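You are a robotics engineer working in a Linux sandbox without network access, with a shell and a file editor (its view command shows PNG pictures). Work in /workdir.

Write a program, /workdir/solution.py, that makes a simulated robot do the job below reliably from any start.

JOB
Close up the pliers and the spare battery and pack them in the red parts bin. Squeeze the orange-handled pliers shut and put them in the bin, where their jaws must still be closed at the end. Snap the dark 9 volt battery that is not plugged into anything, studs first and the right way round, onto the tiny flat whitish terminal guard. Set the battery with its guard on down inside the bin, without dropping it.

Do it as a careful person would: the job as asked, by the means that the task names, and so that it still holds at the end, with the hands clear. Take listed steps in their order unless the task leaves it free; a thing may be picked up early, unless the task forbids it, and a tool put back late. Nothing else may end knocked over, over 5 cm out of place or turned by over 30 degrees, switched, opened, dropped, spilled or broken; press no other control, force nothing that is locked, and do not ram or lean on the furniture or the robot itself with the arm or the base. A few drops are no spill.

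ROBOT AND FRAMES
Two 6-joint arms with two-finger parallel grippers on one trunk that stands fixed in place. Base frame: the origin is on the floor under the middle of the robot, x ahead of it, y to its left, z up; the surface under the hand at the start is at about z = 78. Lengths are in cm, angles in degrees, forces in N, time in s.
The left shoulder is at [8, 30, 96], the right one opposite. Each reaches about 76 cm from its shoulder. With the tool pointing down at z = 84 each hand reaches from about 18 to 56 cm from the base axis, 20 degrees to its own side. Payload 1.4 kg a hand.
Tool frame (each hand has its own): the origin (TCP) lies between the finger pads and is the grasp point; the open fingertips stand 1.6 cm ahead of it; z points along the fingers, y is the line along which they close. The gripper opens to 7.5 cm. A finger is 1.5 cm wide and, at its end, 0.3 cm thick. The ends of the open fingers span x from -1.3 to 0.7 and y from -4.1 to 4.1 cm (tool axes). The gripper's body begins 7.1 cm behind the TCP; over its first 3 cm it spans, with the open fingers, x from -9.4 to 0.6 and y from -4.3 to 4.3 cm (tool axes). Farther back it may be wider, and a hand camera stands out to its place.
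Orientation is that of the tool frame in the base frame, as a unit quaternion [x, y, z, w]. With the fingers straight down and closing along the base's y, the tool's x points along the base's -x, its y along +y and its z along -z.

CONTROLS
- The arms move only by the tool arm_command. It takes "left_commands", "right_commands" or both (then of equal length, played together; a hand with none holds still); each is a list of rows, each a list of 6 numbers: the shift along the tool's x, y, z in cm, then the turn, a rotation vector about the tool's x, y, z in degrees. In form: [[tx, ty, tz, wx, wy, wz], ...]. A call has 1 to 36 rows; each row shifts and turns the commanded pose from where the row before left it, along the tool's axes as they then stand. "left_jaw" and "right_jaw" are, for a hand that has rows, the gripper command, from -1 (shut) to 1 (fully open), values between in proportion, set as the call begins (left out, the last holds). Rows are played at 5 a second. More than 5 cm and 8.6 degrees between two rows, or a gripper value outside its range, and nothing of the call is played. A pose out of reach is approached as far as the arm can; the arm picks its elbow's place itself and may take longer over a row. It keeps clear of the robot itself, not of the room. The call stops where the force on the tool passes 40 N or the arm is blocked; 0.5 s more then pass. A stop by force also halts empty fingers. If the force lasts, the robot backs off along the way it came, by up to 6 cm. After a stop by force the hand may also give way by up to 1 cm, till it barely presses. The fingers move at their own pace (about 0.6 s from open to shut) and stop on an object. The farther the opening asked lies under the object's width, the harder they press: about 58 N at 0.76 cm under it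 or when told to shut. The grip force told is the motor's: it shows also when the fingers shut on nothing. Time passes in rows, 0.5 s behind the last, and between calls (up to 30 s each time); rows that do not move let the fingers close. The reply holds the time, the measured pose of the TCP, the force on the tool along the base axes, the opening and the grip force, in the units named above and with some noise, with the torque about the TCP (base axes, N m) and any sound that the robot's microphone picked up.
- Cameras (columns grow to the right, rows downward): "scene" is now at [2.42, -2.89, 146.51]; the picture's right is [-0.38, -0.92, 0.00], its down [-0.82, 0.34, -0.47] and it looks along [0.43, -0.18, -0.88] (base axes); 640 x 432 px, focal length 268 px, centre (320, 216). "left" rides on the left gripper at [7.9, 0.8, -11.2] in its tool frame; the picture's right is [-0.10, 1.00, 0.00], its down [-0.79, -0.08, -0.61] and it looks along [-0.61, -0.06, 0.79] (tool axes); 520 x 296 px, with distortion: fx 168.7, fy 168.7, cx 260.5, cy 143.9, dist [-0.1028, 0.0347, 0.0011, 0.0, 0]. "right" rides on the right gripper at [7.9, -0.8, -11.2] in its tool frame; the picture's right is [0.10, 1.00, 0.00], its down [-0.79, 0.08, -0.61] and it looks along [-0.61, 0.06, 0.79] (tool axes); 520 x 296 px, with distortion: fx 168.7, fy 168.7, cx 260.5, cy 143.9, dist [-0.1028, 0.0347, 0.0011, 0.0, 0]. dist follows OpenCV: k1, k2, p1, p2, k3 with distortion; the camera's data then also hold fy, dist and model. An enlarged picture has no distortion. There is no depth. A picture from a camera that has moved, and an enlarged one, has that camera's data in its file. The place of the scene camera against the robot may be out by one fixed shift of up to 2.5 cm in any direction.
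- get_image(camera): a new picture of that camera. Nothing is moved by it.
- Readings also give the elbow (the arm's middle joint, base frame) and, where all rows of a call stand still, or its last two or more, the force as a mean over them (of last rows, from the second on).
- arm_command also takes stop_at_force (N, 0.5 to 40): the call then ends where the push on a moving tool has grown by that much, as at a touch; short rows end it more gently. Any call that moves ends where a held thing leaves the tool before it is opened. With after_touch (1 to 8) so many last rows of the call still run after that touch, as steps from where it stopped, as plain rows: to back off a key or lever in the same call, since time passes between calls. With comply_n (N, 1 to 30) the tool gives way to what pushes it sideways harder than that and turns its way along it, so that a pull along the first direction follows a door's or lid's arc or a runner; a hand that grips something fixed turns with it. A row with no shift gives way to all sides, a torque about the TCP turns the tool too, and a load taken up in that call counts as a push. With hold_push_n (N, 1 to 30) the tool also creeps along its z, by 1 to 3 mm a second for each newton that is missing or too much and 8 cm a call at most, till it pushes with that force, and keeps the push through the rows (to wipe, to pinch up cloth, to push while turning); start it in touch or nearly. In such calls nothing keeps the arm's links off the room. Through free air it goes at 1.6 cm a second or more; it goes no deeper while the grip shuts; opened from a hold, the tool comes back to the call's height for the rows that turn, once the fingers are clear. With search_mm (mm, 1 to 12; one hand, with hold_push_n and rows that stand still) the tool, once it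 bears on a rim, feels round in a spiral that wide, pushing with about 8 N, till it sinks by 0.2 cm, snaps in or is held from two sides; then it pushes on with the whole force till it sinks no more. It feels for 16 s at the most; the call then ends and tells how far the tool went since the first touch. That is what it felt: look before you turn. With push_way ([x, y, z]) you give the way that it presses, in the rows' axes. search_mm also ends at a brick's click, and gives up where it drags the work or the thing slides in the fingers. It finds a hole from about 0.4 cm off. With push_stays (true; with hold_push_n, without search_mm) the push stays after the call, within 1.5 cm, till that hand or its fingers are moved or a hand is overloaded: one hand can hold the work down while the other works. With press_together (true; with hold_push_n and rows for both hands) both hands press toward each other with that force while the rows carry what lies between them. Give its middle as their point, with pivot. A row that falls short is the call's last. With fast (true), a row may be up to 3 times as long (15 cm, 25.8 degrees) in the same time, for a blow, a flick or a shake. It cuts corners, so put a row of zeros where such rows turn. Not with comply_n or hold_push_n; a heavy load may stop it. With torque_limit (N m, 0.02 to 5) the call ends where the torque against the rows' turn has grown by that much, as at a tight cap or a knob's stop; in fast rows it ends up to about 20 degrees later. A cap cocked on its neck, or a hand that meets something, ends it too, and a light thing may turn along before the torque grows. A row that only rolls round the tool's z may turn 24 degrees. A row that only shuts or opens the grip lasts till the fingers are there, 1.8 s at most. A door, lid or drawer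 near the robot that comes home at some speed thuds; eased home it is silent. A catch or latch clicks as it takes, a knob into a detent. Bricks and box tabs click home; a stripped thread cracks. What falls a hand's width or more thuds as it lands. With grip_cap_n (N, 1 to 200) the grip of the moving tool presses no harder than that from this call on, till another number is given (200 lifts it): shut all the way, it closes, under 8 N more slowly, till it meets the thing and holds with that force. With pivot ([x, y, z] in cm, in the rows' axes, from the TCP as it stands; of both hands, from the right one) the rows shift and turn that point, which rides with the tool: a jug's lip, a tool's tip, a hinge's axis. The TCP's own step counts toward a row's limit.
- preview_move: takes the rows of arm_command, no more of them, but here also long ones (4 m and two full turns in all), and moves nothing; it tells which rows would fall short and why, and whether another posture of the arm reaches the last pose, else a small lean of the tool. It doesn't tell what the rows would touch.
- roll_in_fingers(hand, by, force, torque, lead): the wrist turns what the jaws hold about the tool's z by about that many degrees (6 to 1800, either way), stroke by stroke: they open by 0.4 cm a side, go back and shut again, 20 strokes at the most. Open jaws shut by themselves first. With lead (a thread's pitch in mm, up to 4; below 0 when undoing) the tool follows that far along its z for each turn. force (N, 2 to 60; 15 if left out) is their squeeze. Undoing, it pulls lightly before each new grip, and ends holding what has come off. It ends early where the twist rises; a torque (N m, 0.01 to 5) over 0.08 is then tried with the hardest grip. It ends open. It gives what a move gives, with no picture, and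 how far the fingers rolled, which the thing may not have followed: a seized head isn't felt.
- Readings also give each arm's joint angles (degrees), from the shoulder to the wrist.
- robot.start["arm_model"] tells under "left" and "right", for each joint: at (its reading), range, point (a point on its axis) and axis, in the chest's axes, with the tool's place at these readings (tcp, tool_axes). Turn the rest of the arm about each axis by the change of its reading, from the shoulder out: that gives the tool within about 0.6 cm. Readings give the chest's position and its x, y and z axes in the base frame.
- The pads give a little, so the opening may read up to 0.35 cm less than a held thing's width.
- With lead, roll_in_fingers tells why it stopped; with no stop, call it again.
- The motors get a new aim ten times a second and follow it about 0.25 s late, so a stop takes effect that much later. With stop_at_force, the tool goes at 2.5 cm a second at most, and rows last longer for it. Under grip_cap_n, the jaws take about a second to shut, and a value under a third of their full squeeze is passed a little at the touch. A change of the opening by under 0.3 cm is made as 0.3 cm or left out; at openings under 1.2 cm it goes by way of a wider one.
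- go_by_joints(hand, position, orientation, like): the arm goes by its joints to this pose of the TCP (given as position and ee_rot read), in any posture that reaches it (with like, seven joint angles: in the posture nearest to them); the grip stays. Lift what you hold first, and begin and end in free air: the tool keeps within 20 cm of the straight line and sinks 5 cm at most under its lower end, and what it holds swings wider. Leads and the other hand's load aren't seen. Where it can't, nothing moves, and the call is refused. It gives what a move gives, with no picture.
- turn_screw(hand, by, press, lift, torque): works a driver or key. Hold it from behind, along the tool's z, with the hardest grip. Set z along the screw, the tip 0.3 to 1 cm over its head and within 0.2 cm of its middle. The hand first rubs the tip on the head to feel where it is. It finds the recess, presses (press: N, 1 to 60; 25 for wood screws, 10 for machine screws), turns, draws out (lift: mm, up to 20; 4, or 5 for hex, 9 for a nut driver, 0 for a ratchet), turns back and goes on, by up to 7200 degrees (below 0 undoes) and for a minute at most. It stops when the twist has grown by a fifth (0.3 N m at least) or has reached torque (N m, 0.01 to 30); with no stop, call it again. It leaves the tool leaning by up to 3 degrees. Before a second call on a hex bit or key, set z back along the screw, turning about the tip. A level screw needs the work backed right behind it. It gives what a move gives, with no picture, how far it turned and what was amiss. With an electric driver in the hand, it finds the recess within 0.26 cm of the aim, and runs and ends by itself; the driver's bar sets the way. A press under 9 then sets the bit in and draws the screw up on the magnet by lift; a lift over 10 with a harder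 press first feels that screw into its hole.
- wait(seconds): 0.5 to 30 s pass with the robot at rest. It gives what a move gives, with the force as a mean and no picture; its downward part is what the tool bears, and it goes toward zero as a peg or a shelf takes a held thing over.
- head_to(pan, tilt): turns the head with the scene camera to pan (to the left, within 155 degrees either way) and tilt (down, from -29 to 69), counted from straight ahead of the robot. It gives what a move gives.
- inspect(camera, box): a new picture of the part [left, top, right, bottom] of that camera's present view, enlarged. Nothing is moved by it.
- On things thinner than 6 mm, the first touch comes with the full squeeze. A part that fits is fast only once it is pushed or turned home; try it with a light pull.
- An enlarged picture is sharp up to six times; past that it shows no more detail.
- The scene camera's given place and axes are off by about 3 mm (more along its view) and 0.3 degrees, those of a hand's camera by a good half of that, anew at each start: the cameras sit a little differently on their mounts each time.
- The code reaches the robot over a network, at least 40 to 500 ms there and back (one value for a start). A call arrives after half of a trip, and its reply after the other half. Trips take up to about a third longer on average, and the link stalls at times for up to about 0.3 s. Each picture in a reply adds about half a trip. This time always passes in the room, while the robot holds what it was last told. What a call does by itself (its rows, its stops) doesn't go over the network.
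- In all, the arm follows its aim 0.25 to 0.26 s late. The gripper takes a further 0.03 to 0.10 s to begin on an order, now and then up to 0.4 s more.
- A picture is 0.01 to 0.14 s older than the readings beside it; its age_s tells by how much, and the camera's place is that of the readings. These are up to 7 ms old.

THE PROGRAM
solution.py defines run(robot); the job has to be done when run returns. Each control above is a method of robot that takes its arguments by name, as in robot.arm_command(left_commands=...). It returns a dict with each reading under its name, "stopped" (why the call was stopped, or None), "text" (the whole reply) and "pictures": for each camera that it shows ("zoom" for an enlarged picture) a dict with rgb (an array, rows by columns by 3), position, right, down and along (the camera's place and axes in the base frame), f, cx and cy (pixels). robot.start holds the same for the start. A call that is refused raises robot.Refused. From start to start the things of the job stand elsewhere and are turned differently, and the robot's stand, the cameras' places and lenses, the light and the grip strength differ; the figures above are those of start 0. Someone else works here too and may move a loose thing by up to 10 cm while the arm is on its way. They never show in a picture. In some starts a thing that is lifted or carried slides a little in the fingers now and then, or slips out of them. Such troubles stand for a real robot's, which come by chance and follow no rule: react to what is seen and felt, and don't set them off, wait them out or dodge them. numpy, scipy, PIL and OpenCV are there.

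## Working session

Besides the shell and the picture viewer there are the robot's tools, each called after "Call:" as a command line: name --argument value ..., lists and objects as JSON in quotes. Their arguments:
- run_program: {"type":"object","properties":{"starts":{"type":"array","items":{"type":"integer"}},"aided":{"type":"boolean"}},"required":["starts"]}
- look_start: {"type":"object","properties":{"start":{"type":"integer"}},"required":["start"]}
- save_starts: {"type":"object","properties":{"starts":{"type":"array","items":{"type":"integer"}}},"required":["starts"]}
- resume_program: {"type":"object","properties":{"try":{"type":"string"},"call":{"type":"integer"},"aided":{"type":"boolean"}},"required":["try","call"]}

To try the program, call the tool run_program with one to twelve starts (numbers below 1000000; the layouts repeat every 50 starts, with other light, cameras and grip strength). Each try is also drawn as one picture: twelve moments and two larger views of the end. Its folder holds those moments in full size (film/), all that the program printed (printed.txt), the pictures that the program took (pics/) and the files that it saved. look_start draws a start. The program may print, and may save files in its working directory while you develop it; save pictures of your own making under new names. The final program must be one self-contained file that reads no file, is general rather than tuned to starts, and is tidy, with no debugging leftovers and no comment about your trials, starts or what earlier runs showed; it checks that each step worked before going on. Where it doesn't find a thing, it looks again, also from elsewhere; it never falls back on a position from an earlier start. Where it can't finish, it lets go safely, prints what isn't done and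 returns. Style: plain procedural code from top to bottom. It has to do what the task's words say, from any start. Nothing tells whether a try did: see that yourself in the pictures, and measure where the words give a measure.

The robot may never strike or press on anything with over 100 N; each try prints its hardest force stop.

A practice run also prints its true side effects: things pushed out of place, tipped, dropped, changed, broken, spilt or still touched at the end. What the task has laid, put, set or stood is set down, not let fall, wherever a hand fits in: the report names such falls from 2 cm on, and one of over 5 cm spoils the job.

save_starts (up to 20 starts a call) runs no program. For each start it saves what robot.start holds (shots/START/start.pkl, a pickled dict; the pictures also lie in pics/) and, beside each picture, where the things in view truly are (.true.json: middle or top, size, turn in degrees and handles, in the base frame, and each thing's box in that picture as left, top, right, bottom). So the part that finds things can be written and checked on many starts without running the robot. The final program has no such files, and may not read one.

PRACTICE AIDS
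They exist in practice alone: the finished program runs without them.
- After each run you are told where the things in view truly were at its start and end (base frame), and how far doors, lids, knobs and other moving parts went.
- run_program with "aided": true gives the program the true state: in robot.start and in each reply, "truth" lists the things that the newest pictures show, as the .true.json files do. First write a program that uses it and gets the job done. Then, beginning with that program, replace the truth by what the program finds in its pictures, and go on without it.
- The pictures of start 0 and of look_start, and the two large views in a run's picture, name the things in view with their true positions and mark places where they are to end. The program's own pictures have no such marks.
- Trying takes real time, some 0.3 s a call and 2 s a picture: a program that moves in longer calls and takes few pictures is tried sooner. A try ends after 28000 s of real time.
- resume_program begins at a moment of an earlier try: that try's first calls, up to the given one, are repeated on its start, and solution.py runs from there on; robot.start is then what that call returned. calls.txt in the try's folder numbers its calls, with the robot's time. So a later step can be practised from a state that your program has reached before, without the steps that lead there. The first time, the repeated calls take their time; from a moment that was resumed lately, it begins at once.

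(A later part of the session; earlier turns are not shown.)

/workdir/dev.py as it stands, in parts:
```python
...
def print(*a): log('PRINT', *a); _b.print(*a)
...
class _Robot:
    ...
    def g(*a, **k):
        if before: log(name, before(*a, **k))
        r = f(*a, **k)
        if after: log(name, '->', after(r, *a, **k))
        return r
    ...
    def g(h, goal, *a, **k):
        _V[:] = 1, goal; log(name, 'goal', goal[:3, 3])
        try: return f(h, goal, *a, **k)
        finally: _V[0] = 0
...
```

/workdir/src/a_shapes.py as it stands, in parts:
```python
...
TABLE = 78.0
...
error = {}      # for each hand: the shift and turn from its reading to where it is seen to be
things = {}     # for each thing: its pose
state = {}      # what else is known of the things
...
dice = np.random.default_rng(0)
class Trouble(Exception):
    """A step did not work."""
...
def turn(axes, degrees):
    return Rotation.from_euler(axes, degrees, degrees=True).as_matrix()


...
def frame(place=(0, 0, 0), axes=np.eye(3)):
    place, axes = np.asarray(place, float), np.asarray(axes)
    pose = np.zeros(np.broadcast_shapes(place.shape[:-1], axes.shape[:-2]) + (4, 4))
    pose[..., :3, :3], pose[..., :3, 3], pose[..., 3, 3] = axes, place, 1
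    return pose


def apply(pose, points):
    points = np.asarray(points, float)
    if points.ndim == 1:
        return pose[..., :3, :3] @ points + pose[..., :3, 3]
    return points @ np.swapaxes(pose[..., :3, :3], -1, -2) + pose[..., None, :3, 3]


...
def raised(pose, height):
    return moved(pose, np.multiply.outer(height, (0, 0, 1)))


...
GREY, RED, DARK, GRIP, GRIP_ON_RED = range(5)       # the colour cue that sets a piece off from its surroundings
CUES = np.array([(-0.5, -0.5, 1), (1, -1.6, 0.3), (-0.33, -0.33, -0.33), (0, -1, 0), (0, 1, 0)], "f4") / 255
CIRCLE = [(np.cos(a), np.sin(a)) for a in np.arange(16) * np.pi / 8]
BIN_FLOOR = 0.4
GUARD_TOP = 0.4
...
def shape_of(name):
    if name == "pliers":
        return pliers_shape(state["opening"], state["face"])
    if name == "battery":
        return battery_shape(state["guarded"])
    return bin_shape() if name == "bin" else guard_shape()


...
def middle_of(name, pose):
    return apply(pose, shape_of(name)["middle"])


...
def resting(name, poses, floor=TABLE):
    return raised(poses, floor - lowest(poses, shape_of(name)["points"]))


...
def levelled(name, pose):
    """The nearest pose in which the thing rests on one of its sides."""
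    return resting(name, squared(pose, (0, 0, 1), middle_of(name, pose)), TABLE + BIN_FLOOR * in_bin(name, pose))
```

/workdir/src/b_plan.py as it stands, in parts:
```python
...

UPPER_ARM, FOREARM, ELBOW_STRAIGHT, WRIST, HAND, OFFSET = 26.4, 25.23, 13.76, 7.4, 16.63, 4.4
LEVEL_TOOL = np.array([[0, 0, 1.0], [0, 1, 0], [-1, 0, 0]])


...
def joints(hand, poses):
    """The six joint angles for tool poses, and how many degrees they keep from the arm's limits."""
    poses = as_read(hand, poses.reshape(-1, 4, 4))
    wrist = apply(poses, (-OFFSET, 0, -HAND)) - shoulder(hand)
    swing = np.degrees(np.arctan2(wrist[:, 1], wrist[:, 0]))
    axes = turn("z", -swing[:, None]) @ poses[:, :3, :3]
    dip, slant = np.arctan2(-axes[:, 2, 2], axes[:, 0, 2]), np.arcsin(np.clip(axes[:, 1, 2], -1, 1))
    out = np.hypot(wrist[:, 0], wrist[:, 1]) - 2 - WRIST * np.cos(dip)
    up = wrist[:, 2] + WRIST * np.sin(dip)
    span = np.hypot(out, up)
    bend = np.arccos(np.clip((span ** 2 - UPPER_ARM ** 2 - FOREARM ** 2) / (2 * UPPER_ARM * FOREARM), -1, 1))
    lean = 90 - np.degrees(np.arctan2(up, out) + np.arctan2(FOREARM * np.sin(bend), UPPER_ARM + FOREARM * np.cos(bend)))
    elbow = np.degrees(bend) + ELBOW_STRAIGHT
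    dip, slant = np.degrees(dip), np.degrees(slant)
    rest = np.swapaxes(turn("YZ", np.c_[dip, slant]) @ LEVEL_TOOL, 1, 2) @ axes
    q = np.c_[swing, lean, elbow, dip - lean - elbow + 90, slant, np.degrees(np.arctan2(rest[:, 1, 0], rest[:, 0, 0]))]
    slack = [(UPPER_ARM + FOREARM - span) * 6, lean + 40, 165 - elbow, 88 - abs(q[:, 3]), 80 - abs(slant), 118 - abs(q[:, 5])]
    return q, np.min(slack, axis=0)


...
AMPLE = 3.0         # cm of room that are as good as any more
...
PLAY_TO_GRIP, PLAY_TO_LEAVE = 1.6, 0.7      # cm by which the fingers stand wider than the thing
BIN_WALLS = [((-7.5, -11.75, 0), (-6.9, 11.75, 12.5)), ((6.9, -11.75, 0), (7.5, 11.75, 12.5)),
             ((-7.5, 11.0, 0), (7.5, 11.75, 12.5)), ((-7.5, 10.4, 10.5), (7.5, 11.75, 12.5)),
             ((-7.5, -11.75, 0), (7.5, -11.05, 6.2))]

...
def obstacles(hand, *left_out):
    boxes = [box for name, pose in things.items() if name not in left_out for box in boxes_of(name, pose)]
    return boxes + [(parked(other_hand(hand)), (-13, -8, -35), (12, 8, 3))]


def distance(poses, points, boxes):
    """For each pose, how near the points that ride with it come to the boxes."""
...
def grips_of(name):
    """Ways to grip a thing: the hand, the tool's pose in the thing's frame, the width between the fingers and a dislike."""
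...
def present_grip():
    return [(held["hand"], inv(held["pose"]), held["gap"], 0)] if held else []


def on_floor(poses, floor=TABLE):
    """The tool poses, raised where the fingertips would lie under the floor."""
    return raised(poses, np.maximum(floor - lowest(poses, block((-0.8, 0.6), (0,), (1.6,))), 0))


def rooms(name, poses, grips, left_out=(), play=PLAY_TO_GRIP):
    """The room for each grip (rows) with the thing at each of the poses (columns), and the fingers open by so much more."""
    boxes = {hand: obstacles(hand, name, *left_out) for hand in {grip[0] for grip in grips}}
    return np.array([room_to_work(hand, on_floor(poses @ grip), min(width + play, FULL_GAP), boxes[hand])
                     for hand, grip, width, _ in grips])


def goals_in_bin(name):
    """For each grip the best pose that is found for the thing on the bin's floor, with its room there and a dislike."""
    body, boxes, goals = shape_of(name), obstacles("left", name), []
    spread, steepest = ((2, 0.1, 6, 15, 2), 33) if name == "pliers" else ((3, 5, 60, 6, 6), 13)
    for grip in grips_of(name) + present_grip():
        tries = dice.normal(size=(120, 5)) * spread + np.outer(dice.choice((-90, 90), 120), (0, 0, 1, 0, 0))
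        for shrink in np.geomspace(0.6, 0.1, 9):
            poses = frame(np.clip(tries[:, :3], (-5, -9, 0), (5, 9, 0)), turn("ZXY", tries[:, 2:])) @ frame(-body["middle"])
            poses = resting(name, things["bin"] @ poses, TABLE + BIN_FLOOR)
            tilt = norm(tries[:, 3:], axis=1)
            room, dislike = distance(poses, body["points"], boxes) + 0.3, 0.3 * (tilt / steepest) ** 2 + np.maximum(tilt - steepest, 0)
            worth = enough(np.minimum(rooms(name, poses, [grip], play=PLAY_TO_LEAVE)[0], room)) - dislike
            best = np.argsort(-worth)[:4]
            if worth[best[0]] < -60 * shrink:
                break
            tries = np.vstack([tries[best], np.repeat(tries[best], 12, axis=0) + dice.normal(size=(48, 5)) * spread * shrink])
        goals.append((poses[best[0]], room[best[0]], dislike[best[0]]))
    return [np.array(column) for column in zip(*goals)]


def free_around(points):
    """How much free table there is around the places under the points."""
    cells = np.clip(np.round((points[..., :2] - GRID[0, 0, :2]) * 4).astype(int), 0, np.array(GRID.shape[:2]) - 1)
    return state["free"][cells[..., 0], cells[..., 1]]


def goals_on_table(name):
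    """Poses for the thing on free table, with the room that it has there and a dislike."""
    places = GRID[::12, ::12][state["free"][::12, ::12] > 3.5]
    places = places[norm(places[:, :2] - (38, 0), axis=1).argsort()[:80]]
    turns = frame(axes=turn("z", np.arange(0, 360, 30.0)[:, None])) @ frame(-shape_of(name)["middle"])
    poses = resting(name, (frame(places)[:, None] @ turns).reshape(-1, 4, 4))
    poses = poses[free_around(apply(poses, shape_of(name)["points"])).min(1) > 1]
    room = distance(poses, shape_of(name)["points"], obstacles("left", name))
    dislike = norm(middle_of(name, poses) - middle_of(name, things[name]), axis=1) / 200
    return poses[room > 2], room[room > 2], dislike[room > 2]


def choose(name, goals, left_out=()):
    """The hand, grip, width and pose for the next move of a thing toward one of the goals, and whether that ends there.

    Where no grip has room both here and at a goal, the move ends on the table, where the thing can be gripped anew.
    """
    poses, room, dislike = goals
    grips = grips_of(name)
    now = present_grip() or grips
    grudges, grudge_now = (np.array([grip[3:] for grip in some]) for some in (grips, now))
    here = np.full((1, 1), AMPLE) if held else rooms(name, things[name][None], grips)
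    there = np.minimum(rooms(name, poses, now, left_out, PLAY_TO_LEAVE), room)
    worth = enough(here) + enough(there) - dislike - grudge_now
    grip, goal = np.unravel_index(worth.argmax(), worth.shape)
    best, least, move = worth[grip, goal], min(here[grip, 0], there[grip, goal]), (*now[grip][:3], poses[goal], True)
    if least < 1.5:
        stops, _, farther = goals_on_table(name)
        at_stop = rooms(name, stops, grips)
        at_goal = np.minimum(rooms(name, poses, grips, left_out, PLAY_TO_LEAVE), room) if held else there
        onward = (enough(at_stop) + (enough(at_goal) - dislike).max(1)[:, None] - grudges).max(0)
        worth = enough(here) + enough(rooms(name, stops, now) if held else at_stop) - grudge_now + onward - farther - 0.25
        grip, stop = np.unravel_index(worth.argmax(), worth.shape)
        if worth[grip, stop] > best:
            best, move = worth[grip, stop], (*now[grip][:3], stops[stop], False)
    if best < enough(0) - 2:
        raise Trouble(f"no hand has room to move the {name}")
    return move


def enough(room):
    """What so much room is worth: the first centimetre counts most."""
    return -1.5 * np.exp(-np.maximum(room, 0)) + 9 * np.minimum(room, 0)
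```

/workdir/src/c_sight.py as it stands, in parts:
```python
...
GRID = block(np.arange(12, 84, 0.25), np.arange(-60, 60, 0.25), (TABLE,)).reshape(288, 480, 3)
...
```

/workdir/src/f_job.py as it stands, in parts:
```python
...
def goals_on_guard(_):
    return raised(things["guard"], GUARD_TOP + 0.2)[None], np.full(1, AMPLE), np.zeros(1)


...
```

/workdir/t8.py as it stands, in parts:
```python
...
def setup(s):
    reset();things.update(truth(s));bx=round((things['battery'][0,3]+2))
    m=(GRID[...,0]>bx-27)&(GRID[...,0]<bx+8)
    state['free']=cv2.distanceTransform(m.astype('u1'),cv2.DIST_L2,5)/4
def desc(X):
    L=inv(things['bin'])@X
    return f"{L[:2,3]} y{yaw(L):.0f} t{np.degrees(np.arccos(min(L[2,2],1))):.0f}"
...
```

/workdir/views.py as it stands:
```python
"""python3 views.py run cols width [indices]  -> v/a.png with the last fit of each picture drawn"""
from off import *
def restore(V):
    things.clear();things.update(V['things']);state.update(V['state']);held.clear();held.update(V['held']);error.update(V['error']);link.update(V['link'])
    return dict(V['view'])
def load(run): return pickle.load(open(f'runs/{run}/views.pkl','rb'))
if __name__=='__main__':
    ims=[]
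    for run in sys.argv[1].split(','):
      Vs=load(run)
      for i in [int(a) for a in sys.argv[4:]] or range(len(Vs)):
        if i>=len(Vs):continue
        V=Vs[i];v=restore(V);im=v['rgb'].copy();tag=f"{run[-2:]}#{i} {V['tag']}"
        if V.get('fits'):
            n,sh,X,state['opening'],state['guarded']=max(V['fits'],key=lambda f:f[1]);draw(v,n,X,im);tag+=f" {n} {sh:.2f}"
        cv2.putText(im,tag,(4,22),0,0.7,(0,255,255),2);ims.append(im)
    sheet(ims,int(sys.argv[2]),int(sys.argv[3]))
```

```bash
cd /workdir && grep -v "     c " runs/014_start0/log.txt | cut -c1-200 | sed -n 28,75p; python3 views.py 014_start0,014_start7 4 400 12 13 14 15 16 17 18 19
```

```text
[39] lower goal [ 33.97 -25.7   79.68]
[48] lower -> right height 0.01 off [-0.03 -0.02  0.01] [ 0.15 -0.06  0.06] F [-3.1, -0.5, 3.0]
[51] set_gap -> right 0.0: 2.31 force 58.2
[53] set_gap -> right 3.9: 3.89 force 0.0
[58]    fit #11 right pliers 0.85 moved [-0.02 -0.01 -0.03] [-0.04  0.12 -1.77]
[58]    fit #11 right pliers 0.85 moved [ 0. -0. -0.] [-0.01  0.01 -0.02]
[58]    fit #11 right pliers 0.66 moved [-0.03  0.05 -0.18] [0.03 0.03 0.07]
[58]    fit #11 right pliers 0.60 moved [-0.06  0.11 -0.28] [ 0.07  0.06 -0.26]
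[58] look -> right pliers [ 31.27 -22.28  78.  ] y-53.3 t0.0 err [-0.78  0.59 -0.35] [ 2.4  -3.07 -5.59] TRUE [31.2, -18.9, 78.9] y-53.0 t0 pivot [32.7, -23.1, 78.9] open 0.0
[58] choose -> pliers right width 6.5 grip z [ 0.17  0.   -0.98] goal [49.06 -1.68 79.79] y91.0 t6.6 final True
[63] set_gap -> right 7.5: 7.5 force 0.0
[63] route -> right to [ 28.8  -18.81  83.77] q [ 22.   9. 127.  44. -11.  69.] least 2.29 top 86 call 56
[67]    fit #12 right bin 1.00 moved [ 1.2  -0.43 -0.88] [-0.36  1.08  0.25]
[67]    fit #12 right bin 1.00 moved [-0.  0.  0.] [ 0.  0. -0.]
[67] sight_bin -> right True err [-0.68  1.07  0.07] [ 2.81 -4.13 -5.83]
[67]    fit #13 right pliers 0.85 moved [ 0.17 -0.4   0.3 ] [-0.08  0.47 -0.67]
[67]    fit #13 right pliers 0.86 moved [-0.    0.    0.01] [-0.02  0.05  0.  ]
[67]    fit #13 right pliers 0.58 moved [ 0.11 -0.13 -0.23] [ 0.   -0.04  0.99]
[67]    fit #13 right pliers 0.50 moved [ 0.08 -0.14 -0.19] [ 0.01 -0.01  2.44]
[67] look -> right pliers [ 31.62 -22.14  78.  ] y-53.9 t0.0 err [-0.72  1.06 -0.26] [ 2.94 -4.65 -5.82] TRUE [31.2, -18.9, 78.9] y-53.0 t0 pivot [32.7, -23.1, 78.9] open 0.0
[70]    fit #14 right pliers 0.85 moved [ 0.03 -0.07  0.03] [-0.08  0.59 -0.24]
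[70]    fit #14 right pliers 0.85 moved [ 0. -0. -0.] [-0.01  0.06 -0.  ]
[70]    fit #14 right pliers 0.57 moved [ 0.11 -0.13 -0.22] [-0.   -0.06  1.03]
[70]    fit #14 right pliers 0.49 moved [ 0.07 -0.15 -0.14] [-0.01  0.    2.49]
[70] look -> right pliers [ 31.65 -22.21  78.  ] y-54.2 t0.0 err [-0.77  1.05 -0.31] [ 3.06 -5.3  -5.81] TRUE [31.2, -18.9, 78.9] y-53.0 t0 pivot [32.7, -23.1, 78.9] open 0.0
[70] lower goal [ 29.24 -18.7   79.77]
[80] lower -> right height -0.01 off [ 0.02  0.   -0.01] [0.04 0.05 0.2 ] F [-0.5, 0.1, 1.9]
[83] set_gap -> right 0.0: 6.36 force 57.7
[88]    fit #15 right pliers 0.99 moved [ 0.33  0.11 -0.04] [-0.24 -0.01  5.18]
[88] check_grip -> slid 2.07 gap 6.36 in tool [-4.    0.24  2.46] now [ 31.88 -22.15  81.96] y-49.3 t0.4 TRUE [31.2, -19.1, 82.9] y-49.0 t0 pivot [33.0, -23.1, 82.9] open -0.0
[88] choose -> pliers right width 6.36 grip z [ 0.17 -0.01 -0.99] goal [48.96 -1.77 79.57] y95.6 t5.7 final True
[88] route -> right to [49.18 -6.28 84.91] q [ 28.  63.  37.  79.  13. -68.] least 0.46 top 102 call 82
[107] sight_bin -> right False err [-0.77  1.05 -0.31] [ 3.06 -5.3  -5.81]
[107]    fit #16 right pliers 0.59 moved [-0.07 -0.1  -0.02] [0.63 0.36 0.26]
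[107]    fit #16 right pliers 0.41 moved [-0.08  0.15 -0.35] [0.6  0.01 1.07]
[107] check_grip -> slid 0.31 gap 6.36 in tool [-3.9   0.31  2.45] now [48.62 -4.42 88.97] y95.3 t7.1 TRUE [47.8, -8.6, 89.6] y96.0 t3 pivot [48.6, -4.2, 89.8] open -0.0
[107] route -> right to [49.18 -6.28 84.91] q [ 28.  63.  37.  79.  13. -68.] least 0.40 top 99 call 93
[152]    fit #17 right pliers 0.65 moved [ 0.03 -0.06  0.02] [-0.41  0.12  0.37]
[152]    fit #17 right pliers 0.65 moved [ 0.   -0.23  0.25] [-0.01  0.35  0.19]
[152] check_grip -> slid 0.18 gap 6.34 in tool [-4.03  0.3   2.58] now [48.9  -1.77 83.42] y96.0 t5.9 TRUE [48.4, -6.0, 84.0] y97.0 t6 pivot [49.2, -1.6, 84.2] open -0.0
[156] lower goal [49.19 -6.32 81.06]
[163] lower -> right height 2.44 off [0.07 0.06 2.44] [ 0.02 -0.32  0.05] F [-7.8, -4.0, -4.7]
[168] PRINT Trouble: the pliers did not come down where it should.
[168] route -> right to [ 35.23 -36.95  98.69] q [-25.  -1. 105.  63.  33. -66.] least 1.58 top 99 call 149
[182] find -> bin [49.13 -6.16 78.  ] y-0.1 t0.0 open 0 head -0.59 TRUE [50.0, -6.7, 84.3] y0.0 t0
[182] find -> battery [47.21 20.69 78.  ] y-90.5 t0.0 open 0 head -0.59 TRUE [48.0, 20.0, 80.3] y-90.0 t0
[182] find -> guard [34.06 16.05 78.  ] y137.3 t0.0 open 0 head -0.59 TRUE [35.0, 15.4, 78.3] y137.0 t0
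[182]    fit #22 left bin 1.00 moved [ 0.    0.8  -0.03] [ 0.02  0.03 -0.07]
```

View /workdir/v/a.png

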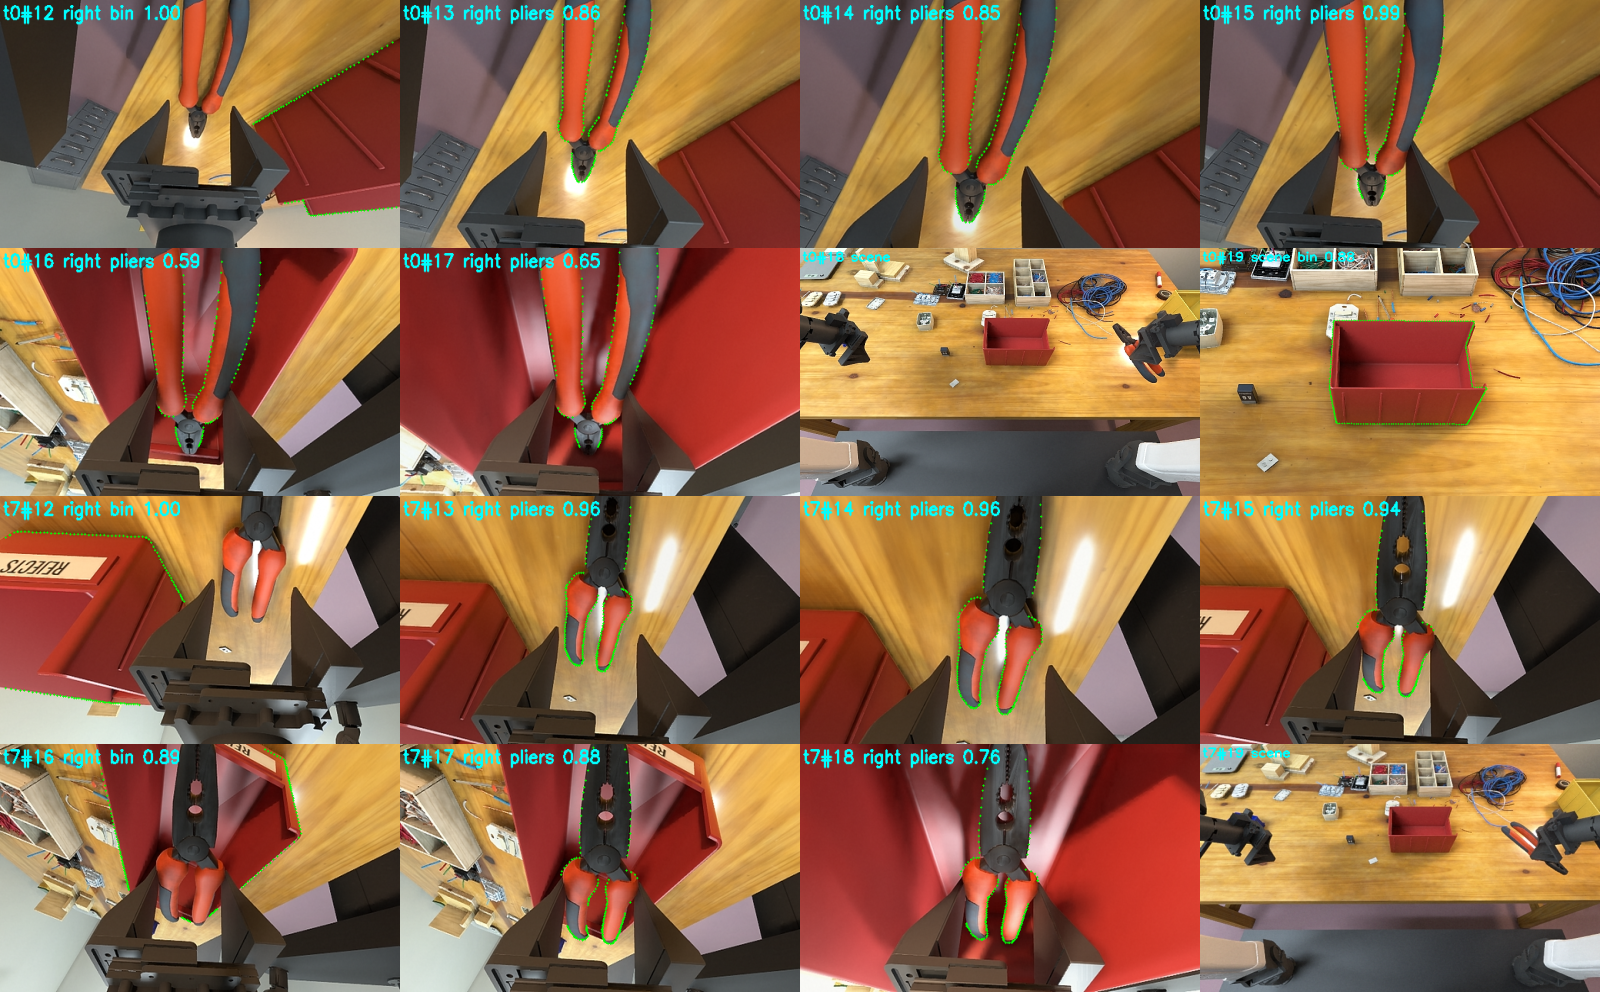

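```bash
cd /workdir && mkdir -p bak && cp -r src bak/src1 && python3 - <<'EOF'
import re
def sub(f,a,b,n=1):
    s=open(f).read(); assert s.count(a)>=1,(f,a); s=s.replace(a,b) if n==0 else s.replace(a,b,n); open(f,'w').write(s)
A,B,C,D,E,F=['src/'+x for x in ('a_shapes.py','b_plan.py','c_sight.py','d_motion.py','e_look.py','f_job.py')]
sub(A,'things = {}     # for each thing: its pose','''wanted = {}     # for each hand: the reading that it was last sent to
aim = {}        # for each hand: the pose that its motors are told, which its soft joints stay short of
things = {}     # for each thing: its pose''')
sub(A,'(0, -1, 0), (0, 1, 0)]','(0, -1, 0), (0, 1, -1)]')
sub(B,'UPPER_ARM, FOREARM, ELBOW_STRAIGHT, WRIST, HAND, OFFSET = 26.4, 25.23, 13.76, 7.4, 16.63, 4.4\n',
 'UPPER_ARM, FOREARM, ELBOW_STRAIGHT, WRIST, HAND, OFFSET = 26.4, 25.23, 13.76, 7.4, 16.63, 4.4\nLEAST_BEND = 14     # degrees; a straighter arm cannot be steered finely\n')
sub(B,'"""The six joint angles for tool poses, and how many degrees they keep from the arm\'s limits."""','"""The six joint angles that come nearest to tool poses, and how many degrees they keep from the arm\'s limits."""')
sub(B,'(2 * UPPER_ARM * FOREARM), -1, 1))','(2 * UPPER_ARM * FOREARM), -1, np.cos(np.radians(LEAST_BEND))))')
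sub(B,'((-7.5, 11.0, 0), (7.5, 11.75, 12.5)), ((-7.5, 10.4, 10.5), (7.5, 11.75, 12.5)),\n             ((-7.5, -11.75, 0), (7.5, -11.05, 6.2))]',
      '((-7.5, 11.3, 0), (7.5, 11.75, 12.5)), ((-7.5, 10.4, 10.5), (7.5, 11.75, 12.5)),\n             ((-7.5, -11.75, 0), (7.5, -10.75, 6.2))]')
s=open(B).read()
i=s.index('def goals_in_bin');j=s.index('def free_around')
s=s[:i]+'''def goals_in_bin(name):
    """For each grip the best pose that is found for the thing on the bin's floor, and what the pose itself is worth."""
    body, boxes, goals = shape_of(name), obstacles("left", name), []
    spread, steepest = ((2, 0.1, 6, 15, 2), 33) if name == "pliers" else ((3, 5, 60, 6, 6), 13)
    for grip in grips_of(name) + present_grip():
        tries = dice.normal(size=(120, 5)) * spread + np.outer(dice.choice(state.get("ways", (-90, 90)), 120), (0, 0, 1, 0, 0))
        for shrink in np.geomspace(0.6, 0.1, 9):
            poses = frame(np.clip(tries[:, :3], (-5, -9, 0), (5, 9, 0)), turn("ZXY", tries[:, 2:])) @ frame(-body["middle"])
            poses = resting(name, things["bin"] @ poses, TABLE + BIN_FLOOR)
            tilt = norm(tries[:, 3:], axis=1)
            own = enough(distance(poses, body["points"], boxes) + 0.3) - 0.3 * (tilt / steepest) ** 2 - np.maximum(tilt - steepest, 0)
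            worth = own + enough(rooms(name, poses, [grip], play=PLAY_TO_LEAVE)[0])
            best = np.argsort(-worth)[:4]
            if worth[best[0]] < -60 * shrink:
                break
            tries = np.vstack([tries[best], np.repeat(tries[best], 12, axis=0) + dice.normal(size=(48, 5)) * spread * shrink])
        goals.append((poses[best[0]], own[best[0]]))
    return [np.array(column) for column in zip(*goals)]


'''+s[j:]
i=s.index('def goals_on_table');j=s.index('def enough')
s=s[:i]+'''def goals_on_table(name):
    """Poses for the thing on free table, and what they are worth."""
    places = GRID[::12, ::12][state["free"][::12, ::12] > 3.5]
    places = places[norm(places[:, :2] - (38, 0), axis=1).argsort()[:80]]
    turns = frame(axes=turn("z", np.arange(0, 360, 30.0)[:, None])) @ frame(-shape_of(name)["middle"])
    poses = resting(name, (frame(places)[:, None] @ turns).reshape(-1, 4, 4))
    poses = poses[free_around(apply(poses, shape_of(name)["points"])).min(1) > 1]
    poses = poses[distance(poses, shape_of(name)["points"], obstacles("left", name)) > 2]
    return poses, -norm(middle_of(name, poses) - middle_of(name, things[name]), axis=1) / 200


def choose(name, goals, left_out=()):
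    """The hand, grip, width and pose for the next move of a thing toward one of the goals, and whether that ends there.

    Where no grip has room both here and at a goal, the move ends on the table, where the thing can be gripped anew.
    """
    poses, own = goals
    grips = grips_of(name)
    now = present_grip() or grips
    dislikes, dislike_now = (np.array([grip[3:] for grip in some]) for some in (grips, now))
    here = np.full((1, 1), AMPLE) if held else rooms(name, things[name][None], grips)
    there = rooms(name, poses, now, left_out, PLAY_TO_LEAVE)
    worth = enough(here) + enough(there) + own - dislike_now
    grip, goal = np.unravel_index(worth.argmax(), worth.shape)
    best, least, move = worth[grip, goal], min(here[grip, 0], there[grip, goal]), (*now[grip][:3], poses[goal], True)
    stops, nearness = goals_on_table(name)
    if least < 1.5 and len(stops):
        at_stop = rooms(name, stops, grips)
        at_goal = rooms(name, poses, grips, left_out, PLAY_TO_LEAVE) if held else there
        onward = (enough(at_stop) + (enough(at_goal) + own).max(1)[:, None] - dislikes).max(0)
        worth = enough(here) + enough(rooms(name, stops, now) if held else at_stop) - dislike_now + onward + nearness - 0.25
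        grip, stop = np.unravel_index(worth.argmax(), worth.shape)
        if worth[grip, stop] > best:
            best, move = worth[grip, stop], (*now[grip][:3], stops[stop], False)
    if best < enough(-0.4):
        raise Trouble(f"no hand has room to move the {name}")
    return move


'''+s[j:]
open(B,'w').write(s)
sub(F,'return raised(things["guard"], GUARD_TOP + 0.2)[None], np.full(1, AMPLE), np.zeros(1)','return raised(things["guard"], GUARD_TOP + 0.2)[None], np.zeros(1)')
EOF
./build.sh
cat > t13.py <<'EOF'
from t8 import *
def best(name):
    poses,own=goals_in_bin(name);G=grips_of(name)
    R=np.array([rooms(name,poses[i][None],[g],play=0.7)[0,0] for i,g in enumerate(G)])
    W=own+enough(R)-[g[3] for g in G];k=W.argmax();h,g=G[k][:2]
    q=joints(h,on_floor(poses[k]@g))[0][0]
    return poses[k],f"{h[0]} p{np.degrees(np.arccos(-g[2,2])):.0f} w{G[k][2]} room {R[k]:.1f} own {distance(poses[k],shape_of(name)['points'],obstacles('left',name))[0]:.1f} el{q[2]:.0f} {desc(poses[k])} W{W[k]:.2f}"
for s in range(int(sys.argv[1]),int(sys.argv[2])):
    for w in (-90,90):
        setup(s);things.pop('guard');state['opening']=0;state['guarded']=True
        state['ways']=(w,);P,a=best('pliers');things['pliers']=levelled('pliers',P);state.pop('ways')
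        _,b=best('battery')
        print(s,things['bin'][:2,3],'jaws y%+d'%np.sign(P[1,0]),'P',a,'| B',b,flush=True)
EOF
(OMP_NUM_THREADS=1 python3 t13.py 0 20 > o1.txt &  OMP_NUM_THREADS=1 python3 t13.py 20 40 > o2.txt; wait); cat o1.txt o2.txt
```

```text
0 [50. -7.] jaws y-1 P r p20 w6.5 room 0.9 own 0.4 el66 [-0.3 -4.4] y-89 t3 W-1.40 | B r p10 w2.6 room 1.3 own 1.4 el70 [-4.3 -7.1] y-94 t7 W-0.77
0 [50. -7.] jaws y+1 P r p20 w6.5 room 0.9 own 0.4 el46 [-1.5  4.9] y94 t9 W-1.43 | B r p50 w1.7 room 1.5 own 1.8 el95 [3.4 7.7] y69 t7 W-0.77
1 [52.6 -3.9] jaws y+1 P l p30 w6.5 room 0.9 own 0.4 el42 [-1.8 -4.5] y-82 t18 W-1.48 | B l p10 w2.6 room 1.3 own 1.5 el47 [ 2.9 -6.7] y-89 t3 W-0.68
1 [52.6 -3.9] jaws y-1 P l p20 w6.5 room 0.9 own 0.5 el44 [-2.1  4.9] y95 t13 W-1.38 | B r p0 w2.6 room 1.5 own 1.8 el43 [4.1 3.5] y-89 t4 W-0.63
2 [55. -2.] jaws y-1 P r p30 w6.5 room 0.9 own 0.3 el46 [ 0.3 -4.5] y-93 t4 W-1.50 | B r p10 w2.6 room 1.0 own 1.5 el44 [-4. -7.] y86 t6 W-0.91
2 [55. -2.] jaws y+1 P r p20 w6.5 room 0.9 own 0.3 el42 [1.  4.9] y89 t11 W-1.54 | B r p50 w1.7 room 0.8 own 1.0 el38 [-2.6  7.5] y92 t5 W-1.35
3 [59.6 -6.5] jaws y-1 P r p40 w6.5 room 0.9 own 0.3 el45 [ 0.9 -4.5] y-97 t8 W-1.58 | B r p20 w2.6 room 0.8 own 1.2 el40 [-3.5 -6.9] y-90 t7 W-1.12
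3 [59.6 -6.5] jaws y+1 P r p30 w6.5 room 0.9 own 0.2 el42 [2.6 5. ] y83 t13 W-1.64 | B r p50 w2.6 room 0.7 own 1.3 el41 [-1.7  8.7] y-1 t8 W-1.36
4 [ 59.6 -13.8] jaws y-1 P r p20 w6.5 room 0.9 own 0.3 el43 [ 1.2 -4.5] y-94 t11 W-1.50 | B r p20 w2.6 room 1.4 own 1.6 el44 [-3.4 -6.7] y-90 t8 W-0.73
4 [ 59.6 -13.8] jaws y+1 P r p30 w6.5 room 0.8 own 0.2 el40 [1.3 4.9] y87 t7 W-1.66 | B r p50 w1.7 room 0.6 own 1.0 el36 [-2.3  7.4] y89 t3 W-1.45
5 [59.5 -4.9] jaws y-1 P r p30 w6.5 room 0.9 own 0.3 el38 [ 1.4 -4.5] y-98 t14 W-1.60 | B r p20 w2.6 room 0.7 own 0.6 el39 [-2.6 -7. ] y-90 t1 W-1.36
5 [59.5 -4.9] jaws y+1 P r p0 w6.5 room 0.8 own 0.3 el37 [2.5 5. ] y92 t20 W-1.69 | B r p30 w2.6 room 0.7 own 0.6 el38 [-3.3 -4.6] y-89 t12 W-1.70
6 [50.  -9.5] jaws y+1 P r p0 w6.5 room 0.9 own 0.3 el69 [-0.1 -4.5] y-90 t0 W-1.47 | B r p10 w2.6 room 1.5 own 1.4 el53 [ 3.9 -6.8] y-90 t6 W-0.69
6 [50.  -9.5] jaws y-1 P l p40 w6.5 room 0.8 own 0.7 el60 [-2.9  4.6] y102 t13 W-1.39 | B r p10 w2.6 room 1.5 own 2.0 el72 [3.9 3.8] y91 t4 W-0.55
7 [55. -7.] jaws y-1 P r p30 w6.5 room 0.9 own 0.3 el49 [-0.2 -4.5] y-91 t2 W-1.52 | B r p0 w2.6 room 1.2 own 1.2 el43 [-4.2 -6.6] y-88 t3 W-0.87
7 [55. -7.] jaws y+1 P r p30 w6.5 room 1.0 own 0.3 el41 [0.  4.9] y90 t3 W-1.47 | B r p50 w1.7 room 1.0 own 1.1 el74 [4.3 7.3] y-113 t6 W-1.18
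8 [54.3 -3.4] jaws y-1 P r p30 w6.5 room 0.9 own 0.3 el57 [-0.  -4.4] y-90 t5 W-1.46 | B r p10 w2.6 room 1.4 own 1.3 el44 [-4.3 -6.7] y89 t7 W-0.79
8 [54.3 -3.4] jaws y+1 P r p30 w6.5 room 0.9 own 0.4 el38 [-0.8  5. ] y93 t6 W-1.43 | B r p50 w2.6 room 1.0 own 1.3 el74 [3.7 7.1] y159 t6 W-1.10
9 [55. -7.] jaws y-1 P r p10 w6.5 room 0.8 own 0.4 el43 [ 0.9 -4.3] y-89 t9 W-1.46 | B r p0 w2.6 room 1.2 own 1.7 el42 [-4.2 -7. ] y-90 t2 W-0.73
9 [55. -7.] jaws y+1 P r p30 w6.5 room 0.9 own 0.3 el38 [-0.8  4.9] y93 t7 W-1.50 | B r p40 w2.6 room 1.3 own 1.3 el77 [3.7 6.7] y-26 t11 W-1.06
10 [60. -7.] jaws y-1 P r p30 w6.5 room 0.9 own 0.3 el41 [ 1.2 -4.5] y-98 t12 W-1.56 | B r p20 w2.6 room 0.7 own 1.2 el40 [-3.3 -7.2] y-91 t4 W-1.16
10 [60. -7.] jaws y+1 P r p30 w6.5 room 0.9 own 0.2 el37 [2.1 5. ] y84 t11 W-1.64 | B r p50 w1.7 room 0.8 own 0.8 el40 [-1.2  8.6] y-92 t5 W-1.38
11 [65. -7.] jaws y-1 P r p50 w6.5 room 0.4 own 0.3 el31 [ 0.5 -4.3] y-100 t10 W-2.06 | B r p30 w1.7 room 0.5 own 0.8 el44 [ 4.  -7.3] y28 t11 W-1.74
11 [65. -7.] jaws y+1 P r p20 w6.5 room 0.6 own 0.3 el34 [3.5 4.9] y82 t25 W-1.99 | B r p30 w2.6 room -0.1 own 1.3 el57 [-4.5 -1.7] y90 t3 W-2.84
12 [ 53.4 -11.2] jaws y+1 P r p10 w6.5 room 0.9 own 0.3 el52 [-0.5 -4.5] y-90 t4 W-1.45 | B r p20 w1.7 room 1.4 own 1.2 el45 [ 3.8 -6.7] y1 t10 W-0.92
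12 [ 53.4 -11.2] jaws y-1 P r p20 w6.5 room 0.9 own 0.4 el57 [-2.1  4.9] y95 t13 W-1.41 | B r p0 w2.6 room 1.7 own 1.6 el46 [4.2 1.1] y90 t1 W-0.57
13 [ 55. -12.] jaws y-1 P r p0 w6.5 room 0.9 own 0.3 el45 [-0.1 -4.4] y-89 t3 W-1.49 | B r p0 w2.6 room 1.4 own 1.5 el46 [-4.2 -7. ] y-89 t5 W-0.72
13 [ 55. -12.] jaws y+1 P r p20 w6.5 room 1.0 own 0.3 el45 [0.1 5. ] y90 t1 W-1.38 | B r p50 w2.6 room 1.3 own 0.9 el84 [4.2 7.6] y-17 t11 W-1.25
14 [60. -7.] jaws y-1 P r p30 w6.5 room 0.9 own 0.3 el40 [ 1.4 -4.6] y-97 t13 W-1.56 | B r p20 w2.6 room 1.1 own 1.1 el42 [-2.9 -6.3] y-86 t9 W-1.08
14 [60. -7.] jaws y+1 P r p30 w6.5 room 0.9 own 0.2 el38 [2.4 4.9] y83 t11 W-1.65 | B r p50 w2.6 room 1.1 own 0.6 el38 [-1.   9.2] y178 t6 W-1.39
15 [50. -7.] jaws y-1 P r p10 w6.5 room 1.0 own 0.3 el59 [ 0.1 -4.5] y-90 t2 W-1.45 | B r p0 w2.6 room 1.3 own 1.5 el61 [-4.4 -7. ] y-91 t3 W-0.77
15 [50. -7.] jaws y+1 P r p20 w6.5 room 0.9 own 0.4 el41 [-1.9  4.9] y95 t12 W-1.40 | B r p50 w1.7 room 1.3 own 1.7 el84 [2.4 7.9] y-93 t8 W-0.89
16 [50. -7.] jaws y-1 P r p30 w6.5 room 0.9 own 0.4 el59 [-1.  -4.4] y-85 t8 W-1.47 | B l p40 w1.7 room 1.7 own 1.5 el57 [ 3.8 -6.8] y115 t10 W-0.81
16 [50. -7.] jaws y+1 P r p50 w6.5 room 0.9 own 0.6 el60 [-2.2  4.6] y99 t13 W-1.43 | B r p50 w2.6 room 1.5 own 1.8 el98 [2.8 7.6] y-25 t6 W-0.74
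17 [55. -7.] jaws y-1 P r p20 w6.5 room 0.9 own 0.3 el40 [ 0.3 -4.5] y-91 t4 W-1.42 | B r p10 w2.6 room 1.3 own 1.7 el43 [-4.1 -7. ] y86 t6 W-0.70
17 [55. -7.] jaws y+1 P r p0 w6.5 room 0.9 own 0.4 el44 [0.5 5. ] y90 t6 W-1.46 | B r p20 w2.6 room 1.0 own 0.8 el46 [-2.9  6.8] y-87 t9 W-1.27
18 [54.1 -3.7] jaws y-1 P r p20 w6.5 room 0.9 own 0.3 el50 [ 1.  -4.5] y-94 t10 W-1.49 | B r p10 w2.6 room 1.5 own 1.9 el47 [-3.9 -7.1] y89 t5 W-0.54
18 [54.1 -3.7] jaws y+1 P r p20 w6.5 room 0.9 own 0.3 el41 [0.5 5. ] y89 t4 W-1.47 | B r p50 w1.7 room 1.4 own 0.9 el41 [-3.1  7.7] y100 t8 W-1.10
19 [55.3 -6.2] jaws y-1 P r p20 w6.5 room 0.9 own 0.3 el40 [ 0.4 -4.5] y-91 t4 W-1.47 | B r p10 w2.6 room 1.3 own 1.3 el42 [-3.6 -7. ] y87 t3 W-0.74
19 [55.3 -6.2] jaws y+1 P r p10 w6.5 room 0.9 own 0.4 el47 [0.5 5. ] y90 t5 W-1.53 | B r p50 w1.7 room 1.2 own 0.8 el80 [4.4 6.8] y60 t8 W-1.23
20 [ 55.9 -11.7] jaws y+1 P r p30 w6.5 room 0.9 own 0.5 el40 [-1.8 -4.3] y-81 t16 W-1.42 | B r p10 w2.6 room 1.2 own 1.6 el45 [3.9 5.1] y-84 t5 W-0.75
20 [ 55.9 -11.7] jaws y-1 P r p20 w6.5 room 0.8 own 0.5 el56 [-2.7  4.8] y98 t16 W-1.43 | B r p10 w2.6 room 1.4 own 2.0 el48 [3.9 4.1] y88 t4 W-0.58
21 [55. -7.] jaws y-1 P r p20 w6.5 room 0.9 own 0.3 el55 [ 1.4 -4.5] y-94 t14 W-1.47 | B r p10 w2.6 room 1.5 own 1.8 el45 [-3.4 -6.9] y90 t5 W-0.59
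21 [55. -7.] jaws y+1 P r p30 w6.5 room 0.9 own 0.4 el52 [0.3 5. ] y89 t5 W-1.45 | B r p50 w1.7 room 0.8 own 1.4 el39 [-3.9  7.4] y100 t9 W-1.30
22 [55. -7.] jaws y-1 P r p20 w6.5 room 0.9 own 0.3 el63 [ 1.3 -4.5] y-94 t12 W-1.49 | B r p10 w1.7 room 1.6 own 1.6 el53 [-3.8 -6.5] y0 t6 W-0.61
22 [55. -7.] jaws y+1 P r p30 w6.5 room 0.9 own 0.4 el49 [-0.1  5. ] y91 t7 W-1.43 | B r p50 w2.6 room 1.2 own 0.9 el78 [4.1 6.8] y-21 t8 W-1.16
23 [60. -2.] jaws y-1 P r p40 w6.5 room 0.9 own 0.3 el43 [ 0.9 -4.5] y-98 t9 W-1.59 | B r p30 w1.7 room 1.4 own 0.7 el47 [ 4.  -6.9] y71 t12 W-1.24
23 [60. -2.] jaws y+1 P r p0 w6.5 room 0.6 own 0.4 el35 [2.3 5. ] y94 t23 W-1.81 | B r p20 w2.6 room 0.2 own 1.1 el37 [-3.5 -7.7] y90 t2 W-1.61
24 [ 60. -12.] jaws y-1 P r p20 w6.5 room 0.9 own 0.3 el42 [ 1.3 -4.4] y-95 t12 W-1.52 | B r p20 w2.6 room 1.4 own 1.0 el43 [-2.8 -6.5] y-91 t6 W-0.88
24 [ 60. -12.] jaws y+1 P r p0 w6.5 room 1.0 own 0.3 el46 [2.3 5. ] y90 t16 W-1.51 | B r p50 w1.7 room 1.2 own 0.7 el41 [-1.2  7.8] y88 t4 W-1.24
25 [57.7 -0.8] jaws y+1 P l p40 w6.5 room 0.9 own 0.4 el51 [-1.6 -4.4] y-79 t12 W-1.49 | B l p20 w2.6 room 0.6 own 1.6 el37 [ 3.5 -6.3] y-90 t9 W-1.21
25 [57.7 -0.8] jaws y-1 P l p40 w6.5 room 0.8 own 0.6 el40 [-2.7  4.6] y101 t13 W-1.41 | B r p20 w2.6 room 0.9 own 0.6 el40 [2.5 4.8] y90 t2 W-1.23
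26 [60. -2.] jaws y-1 P r p30 w6.5 room 0.9 own 0.3 el38 [ 1.5 -4.5] y-97 t14 W-1.58 | B r p20 w2.6 room 0.6 own 0.8 el41 [-2.8 -7.4] y-89 t4 W-1.37
26 [60. -2.] jaws y+1 P r p0 w6.5 room 0.6 own 0.4 el37 [2.7 5. ] y94 t24 W-1.85 | B r p20 w2.6 room 0.5 own 0.6 el37 [-2.8 -6.8] y-88 t3 W-1.53
27 [55. -2.] jaws y-1 P r p20 w6.5 room 0.9 own 0.2 el55 [ 1.7 -4.6] y-96 t15 W-1.56 | B r p10 w1.7 room 1.3 own 1.4 el43 [-3.4 -6.4] y2 t2 W-0.71
27 [55. -2.] jaws y+1 P r p20 w6.5 room 0.9 own 0.3 el45 [2.2 5.1] y86 t12 W-1.49 | B r p50 w1.7 room 1.5 own 1.1 el49 [-1.4  8.4] y-93 t8 W-1.00
28 [59.7 -1.8] jaws y+1 P l p50 w6.5 room 0.8 own 0.2 el37 [-1.5 -4.7] y-78 t11 W-1.82 | B r p20 w2.6 room 0.3 own 0.7 el37 [2.8 5.5] y-88 t1 W-1.71
28 [59.7 -1.8] jaws y-1 P l p30 w6.5 room 0.5 own 0.7 el34 [-3.4  4.7] y102 t21 W-1.67 | B r p30 w2.6 room 0.8 own 1.2 el40 [2.7 4.1] y-89 t11 W-1.30
29 [59.1 -4.3] jaws y-1 P r p40 w6.5 room 0.9 own 0.3 el42 [ 1.1 -4.3] y-98 t12 W-1.54 | B r p50 w1.7 room 1.2 own 0.9 el49 [ 4.3 -7.2] y-116 t13 W-1.35
29 [59.1 -4.3] jaws y+1 P r p40 w6.5 room 0.8 own 0.1 el37 [2.6 4.8] y82 t12 W-1.79 | B r p50 w2.6 room 0.5 own 0.8 el34 [-1.2  7.9] y-16 t10 W-1.80
30 [ 60. -12.] jaws y-1 P r p0 w6.5 room 0.9 own 0.3 el46 [ 2.  -4.5] y-91 t15 W-1.58 | B r p20 w2.6 room 1.1 own 1.9 el41 [-2.9 -7.2] y-89 t6 W-0.75
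30 [ 60. -12.] jaws y+1 P r p30 w6.5 room 0.9 own 0.2 el50 [2.9 4.8] y82 t15 W-1.60 | B r p20 w1.7 room 1.1 own 1.0 el43 [-1.4  7.2] y6 t13 W-1.20
31 [54.8 10.3] jaws y-1 P l p10 w6.5 room 0.9 own 0.3 el47 [ 0.9 -4.4] y-92 t8 W-1.47 | B l p10 w2.6 room 1.5 own 1.3 el44 [-4.3  2.9] y89 t6 W-0.72
31 [54.8 10.3] jaws y+1 P l p10 w6.5 room 0.9 own 0.3 el43 [0.6 4.9] y90 t3 W-1.47 | B l p10 w2.6 room 1.1 own 0.5 el42 [-5.3  3.4] y90 t9 W-1.31
32 [ 47.3 -10.6] jaws y-1 P r p10 w6.5 room 0.9 own 0.3 el76 [-0.2 -4.5] y-90 t1 W-1.42 | B r p0 w1.7 room 1.6 own 0.9 el79 [-4.5 -7.3] y-179 t3 W-0.84
32 [ 47.3 -10.6] jaws y+1 P r p10 w6.5 room 0.9 own 0.4 el81 [0.1 4.9] y90 t12 W-1.39 | B r p50 w1.7 room 1.4 own 0.9 el110 [4.1 7.4] y-118 t7 W-1.09
33 [59.  -8.6] jaws y-1 P r p30 w6.5 room 1.0 own 0.3 el50 [ 1.5 -4.5] y-98 t13 W-1.53 | B r p20 w1.7 room 0.9 own 1.3 el39 [-3.5 -6.3] y-1 t6 W-1.00
33 [59.  -8.6] jaws y+1 P r p20 w6.5 room 0.9 own 0.2 el44 [2.6 4.9] y85 t15 W-1.61 | B r p40 w1.7 room 0.8 own 0.9 el39 [-0.9  7.9] y88 t8 W-1.38
34 [ 49.1 -15.3] jaws y+1 P r p30 w6.5 room 1.0 own 0.3 el69 [-0.1 -4.5] y-90 t5 W-1.43 | B r p10 w2.6 room 1.4 own 1.3 el70 [ 4.3 -6.8] y-89 t6 W-0.74
34 [ 49.1 -15.3] jaws y-1 P l p40 w6.5 room 0.9 own 0.6 el41 [-2.7  4.6] y100 t14 W-1.40 | B r p10 w2.6 room 1.7 own 1.9 el80 [4.  4.9] y90 t6 W-0.54
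35 [55. -2.] jaws y-1 P r p20 w6.5 room 0.9 own 0.3 el48 [ 1.1 -4.5] y-94 t11 W-1.51 | B r p10 w1.7 room 1.5 own 1.5 el45 [-3.9 -6.6] y180 t7 W-0.70
35 [55. -2.] jaws y+1 P r p30 w6.5 room 0.9 own 0.2 el38 [0.3 4.9] y90 t2 W-1.60 | B r p40 w1.7 room 0.6 own 0.7 el47 [4.1 6.4] y71 t7 W-1.62
36 [55. -2.] jaws y-1 P r p20 w6.5 room 0.9 own 0.3 el39 [ 0.8 -4.5] y-93 t8 W-1.49 | B r p10 w2.6 room 1.2 own 1.4 el46 [-3.6 -6.9] y92 t3 W-0.78
36 [55. -2.] jaws y+1 P r p20 w6.5 room 0.9 own 0.3 el48 [2.5 5. ] y85 t14 W-1.52 | B r p50 w2.6 room 1.4 own 1.4 el42 [-2.   8.5] y-176 t4 W-0.86
37 [63.9 -8. ] jaws y+1 P r p0 w6.5 room 0.5 own 0.0 el35 [-3.1 -4.8] y-89 t27 W-2.31 | B r p30 w2.6 room -0.1 own 1.3 el58 [ 4.5 -1. ] y90 t4 W-2.64
37 [63.9 -8. ] jaws y-1 P r p20 w6.5 room 0.3 own 0.5 el34 [-4.1  4.7] y101 t31 W-2.09 | B r p30 w2.6 room 0.4 own 0.6 el36 [1.2 6. ] y-90 t5 W-1.72
38 [55. -7.] jaws y-1 P r p0 w6.5 room 0.9 own 0.3 el41 [ 0.2 -4.5] y-90 t2 W-1.47 | B r p10 w1.7 room 1.6 own 1.1 el47 [-4.  -6.9] y0 t5 W-0.74
38 [55. -7.] jaws y+1 P r p0 w6.5 room 1.0 own 0.3 el40 [0.3 5. ] y90 t5 W-1.46 | B r p20 w2.6 room 0.9 own 1.1 el40 [-3.6  7. ] y93 t11 W-1.25
39 [55. -2.] jaws y-1 P r p40 w6.5 room 0.9 own 0.4 el42 [ 0.  -4.5] y-90 t5 W-1.49 | B r p20 w2.6 room 1.0 own 1.3 el58 [-3.9 -6.8] y89 t10 W-1.06
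39 [55. -2.] jaws y+1 P r p30 w6.5 room 0.9 own 0.3 el38 [0.5 5. ] y89 t2 W-1.52 | B r p50 w1.7 room 1.3 own 0.9 el71 [4.4 6.7] y65 t9 W-1.17
```

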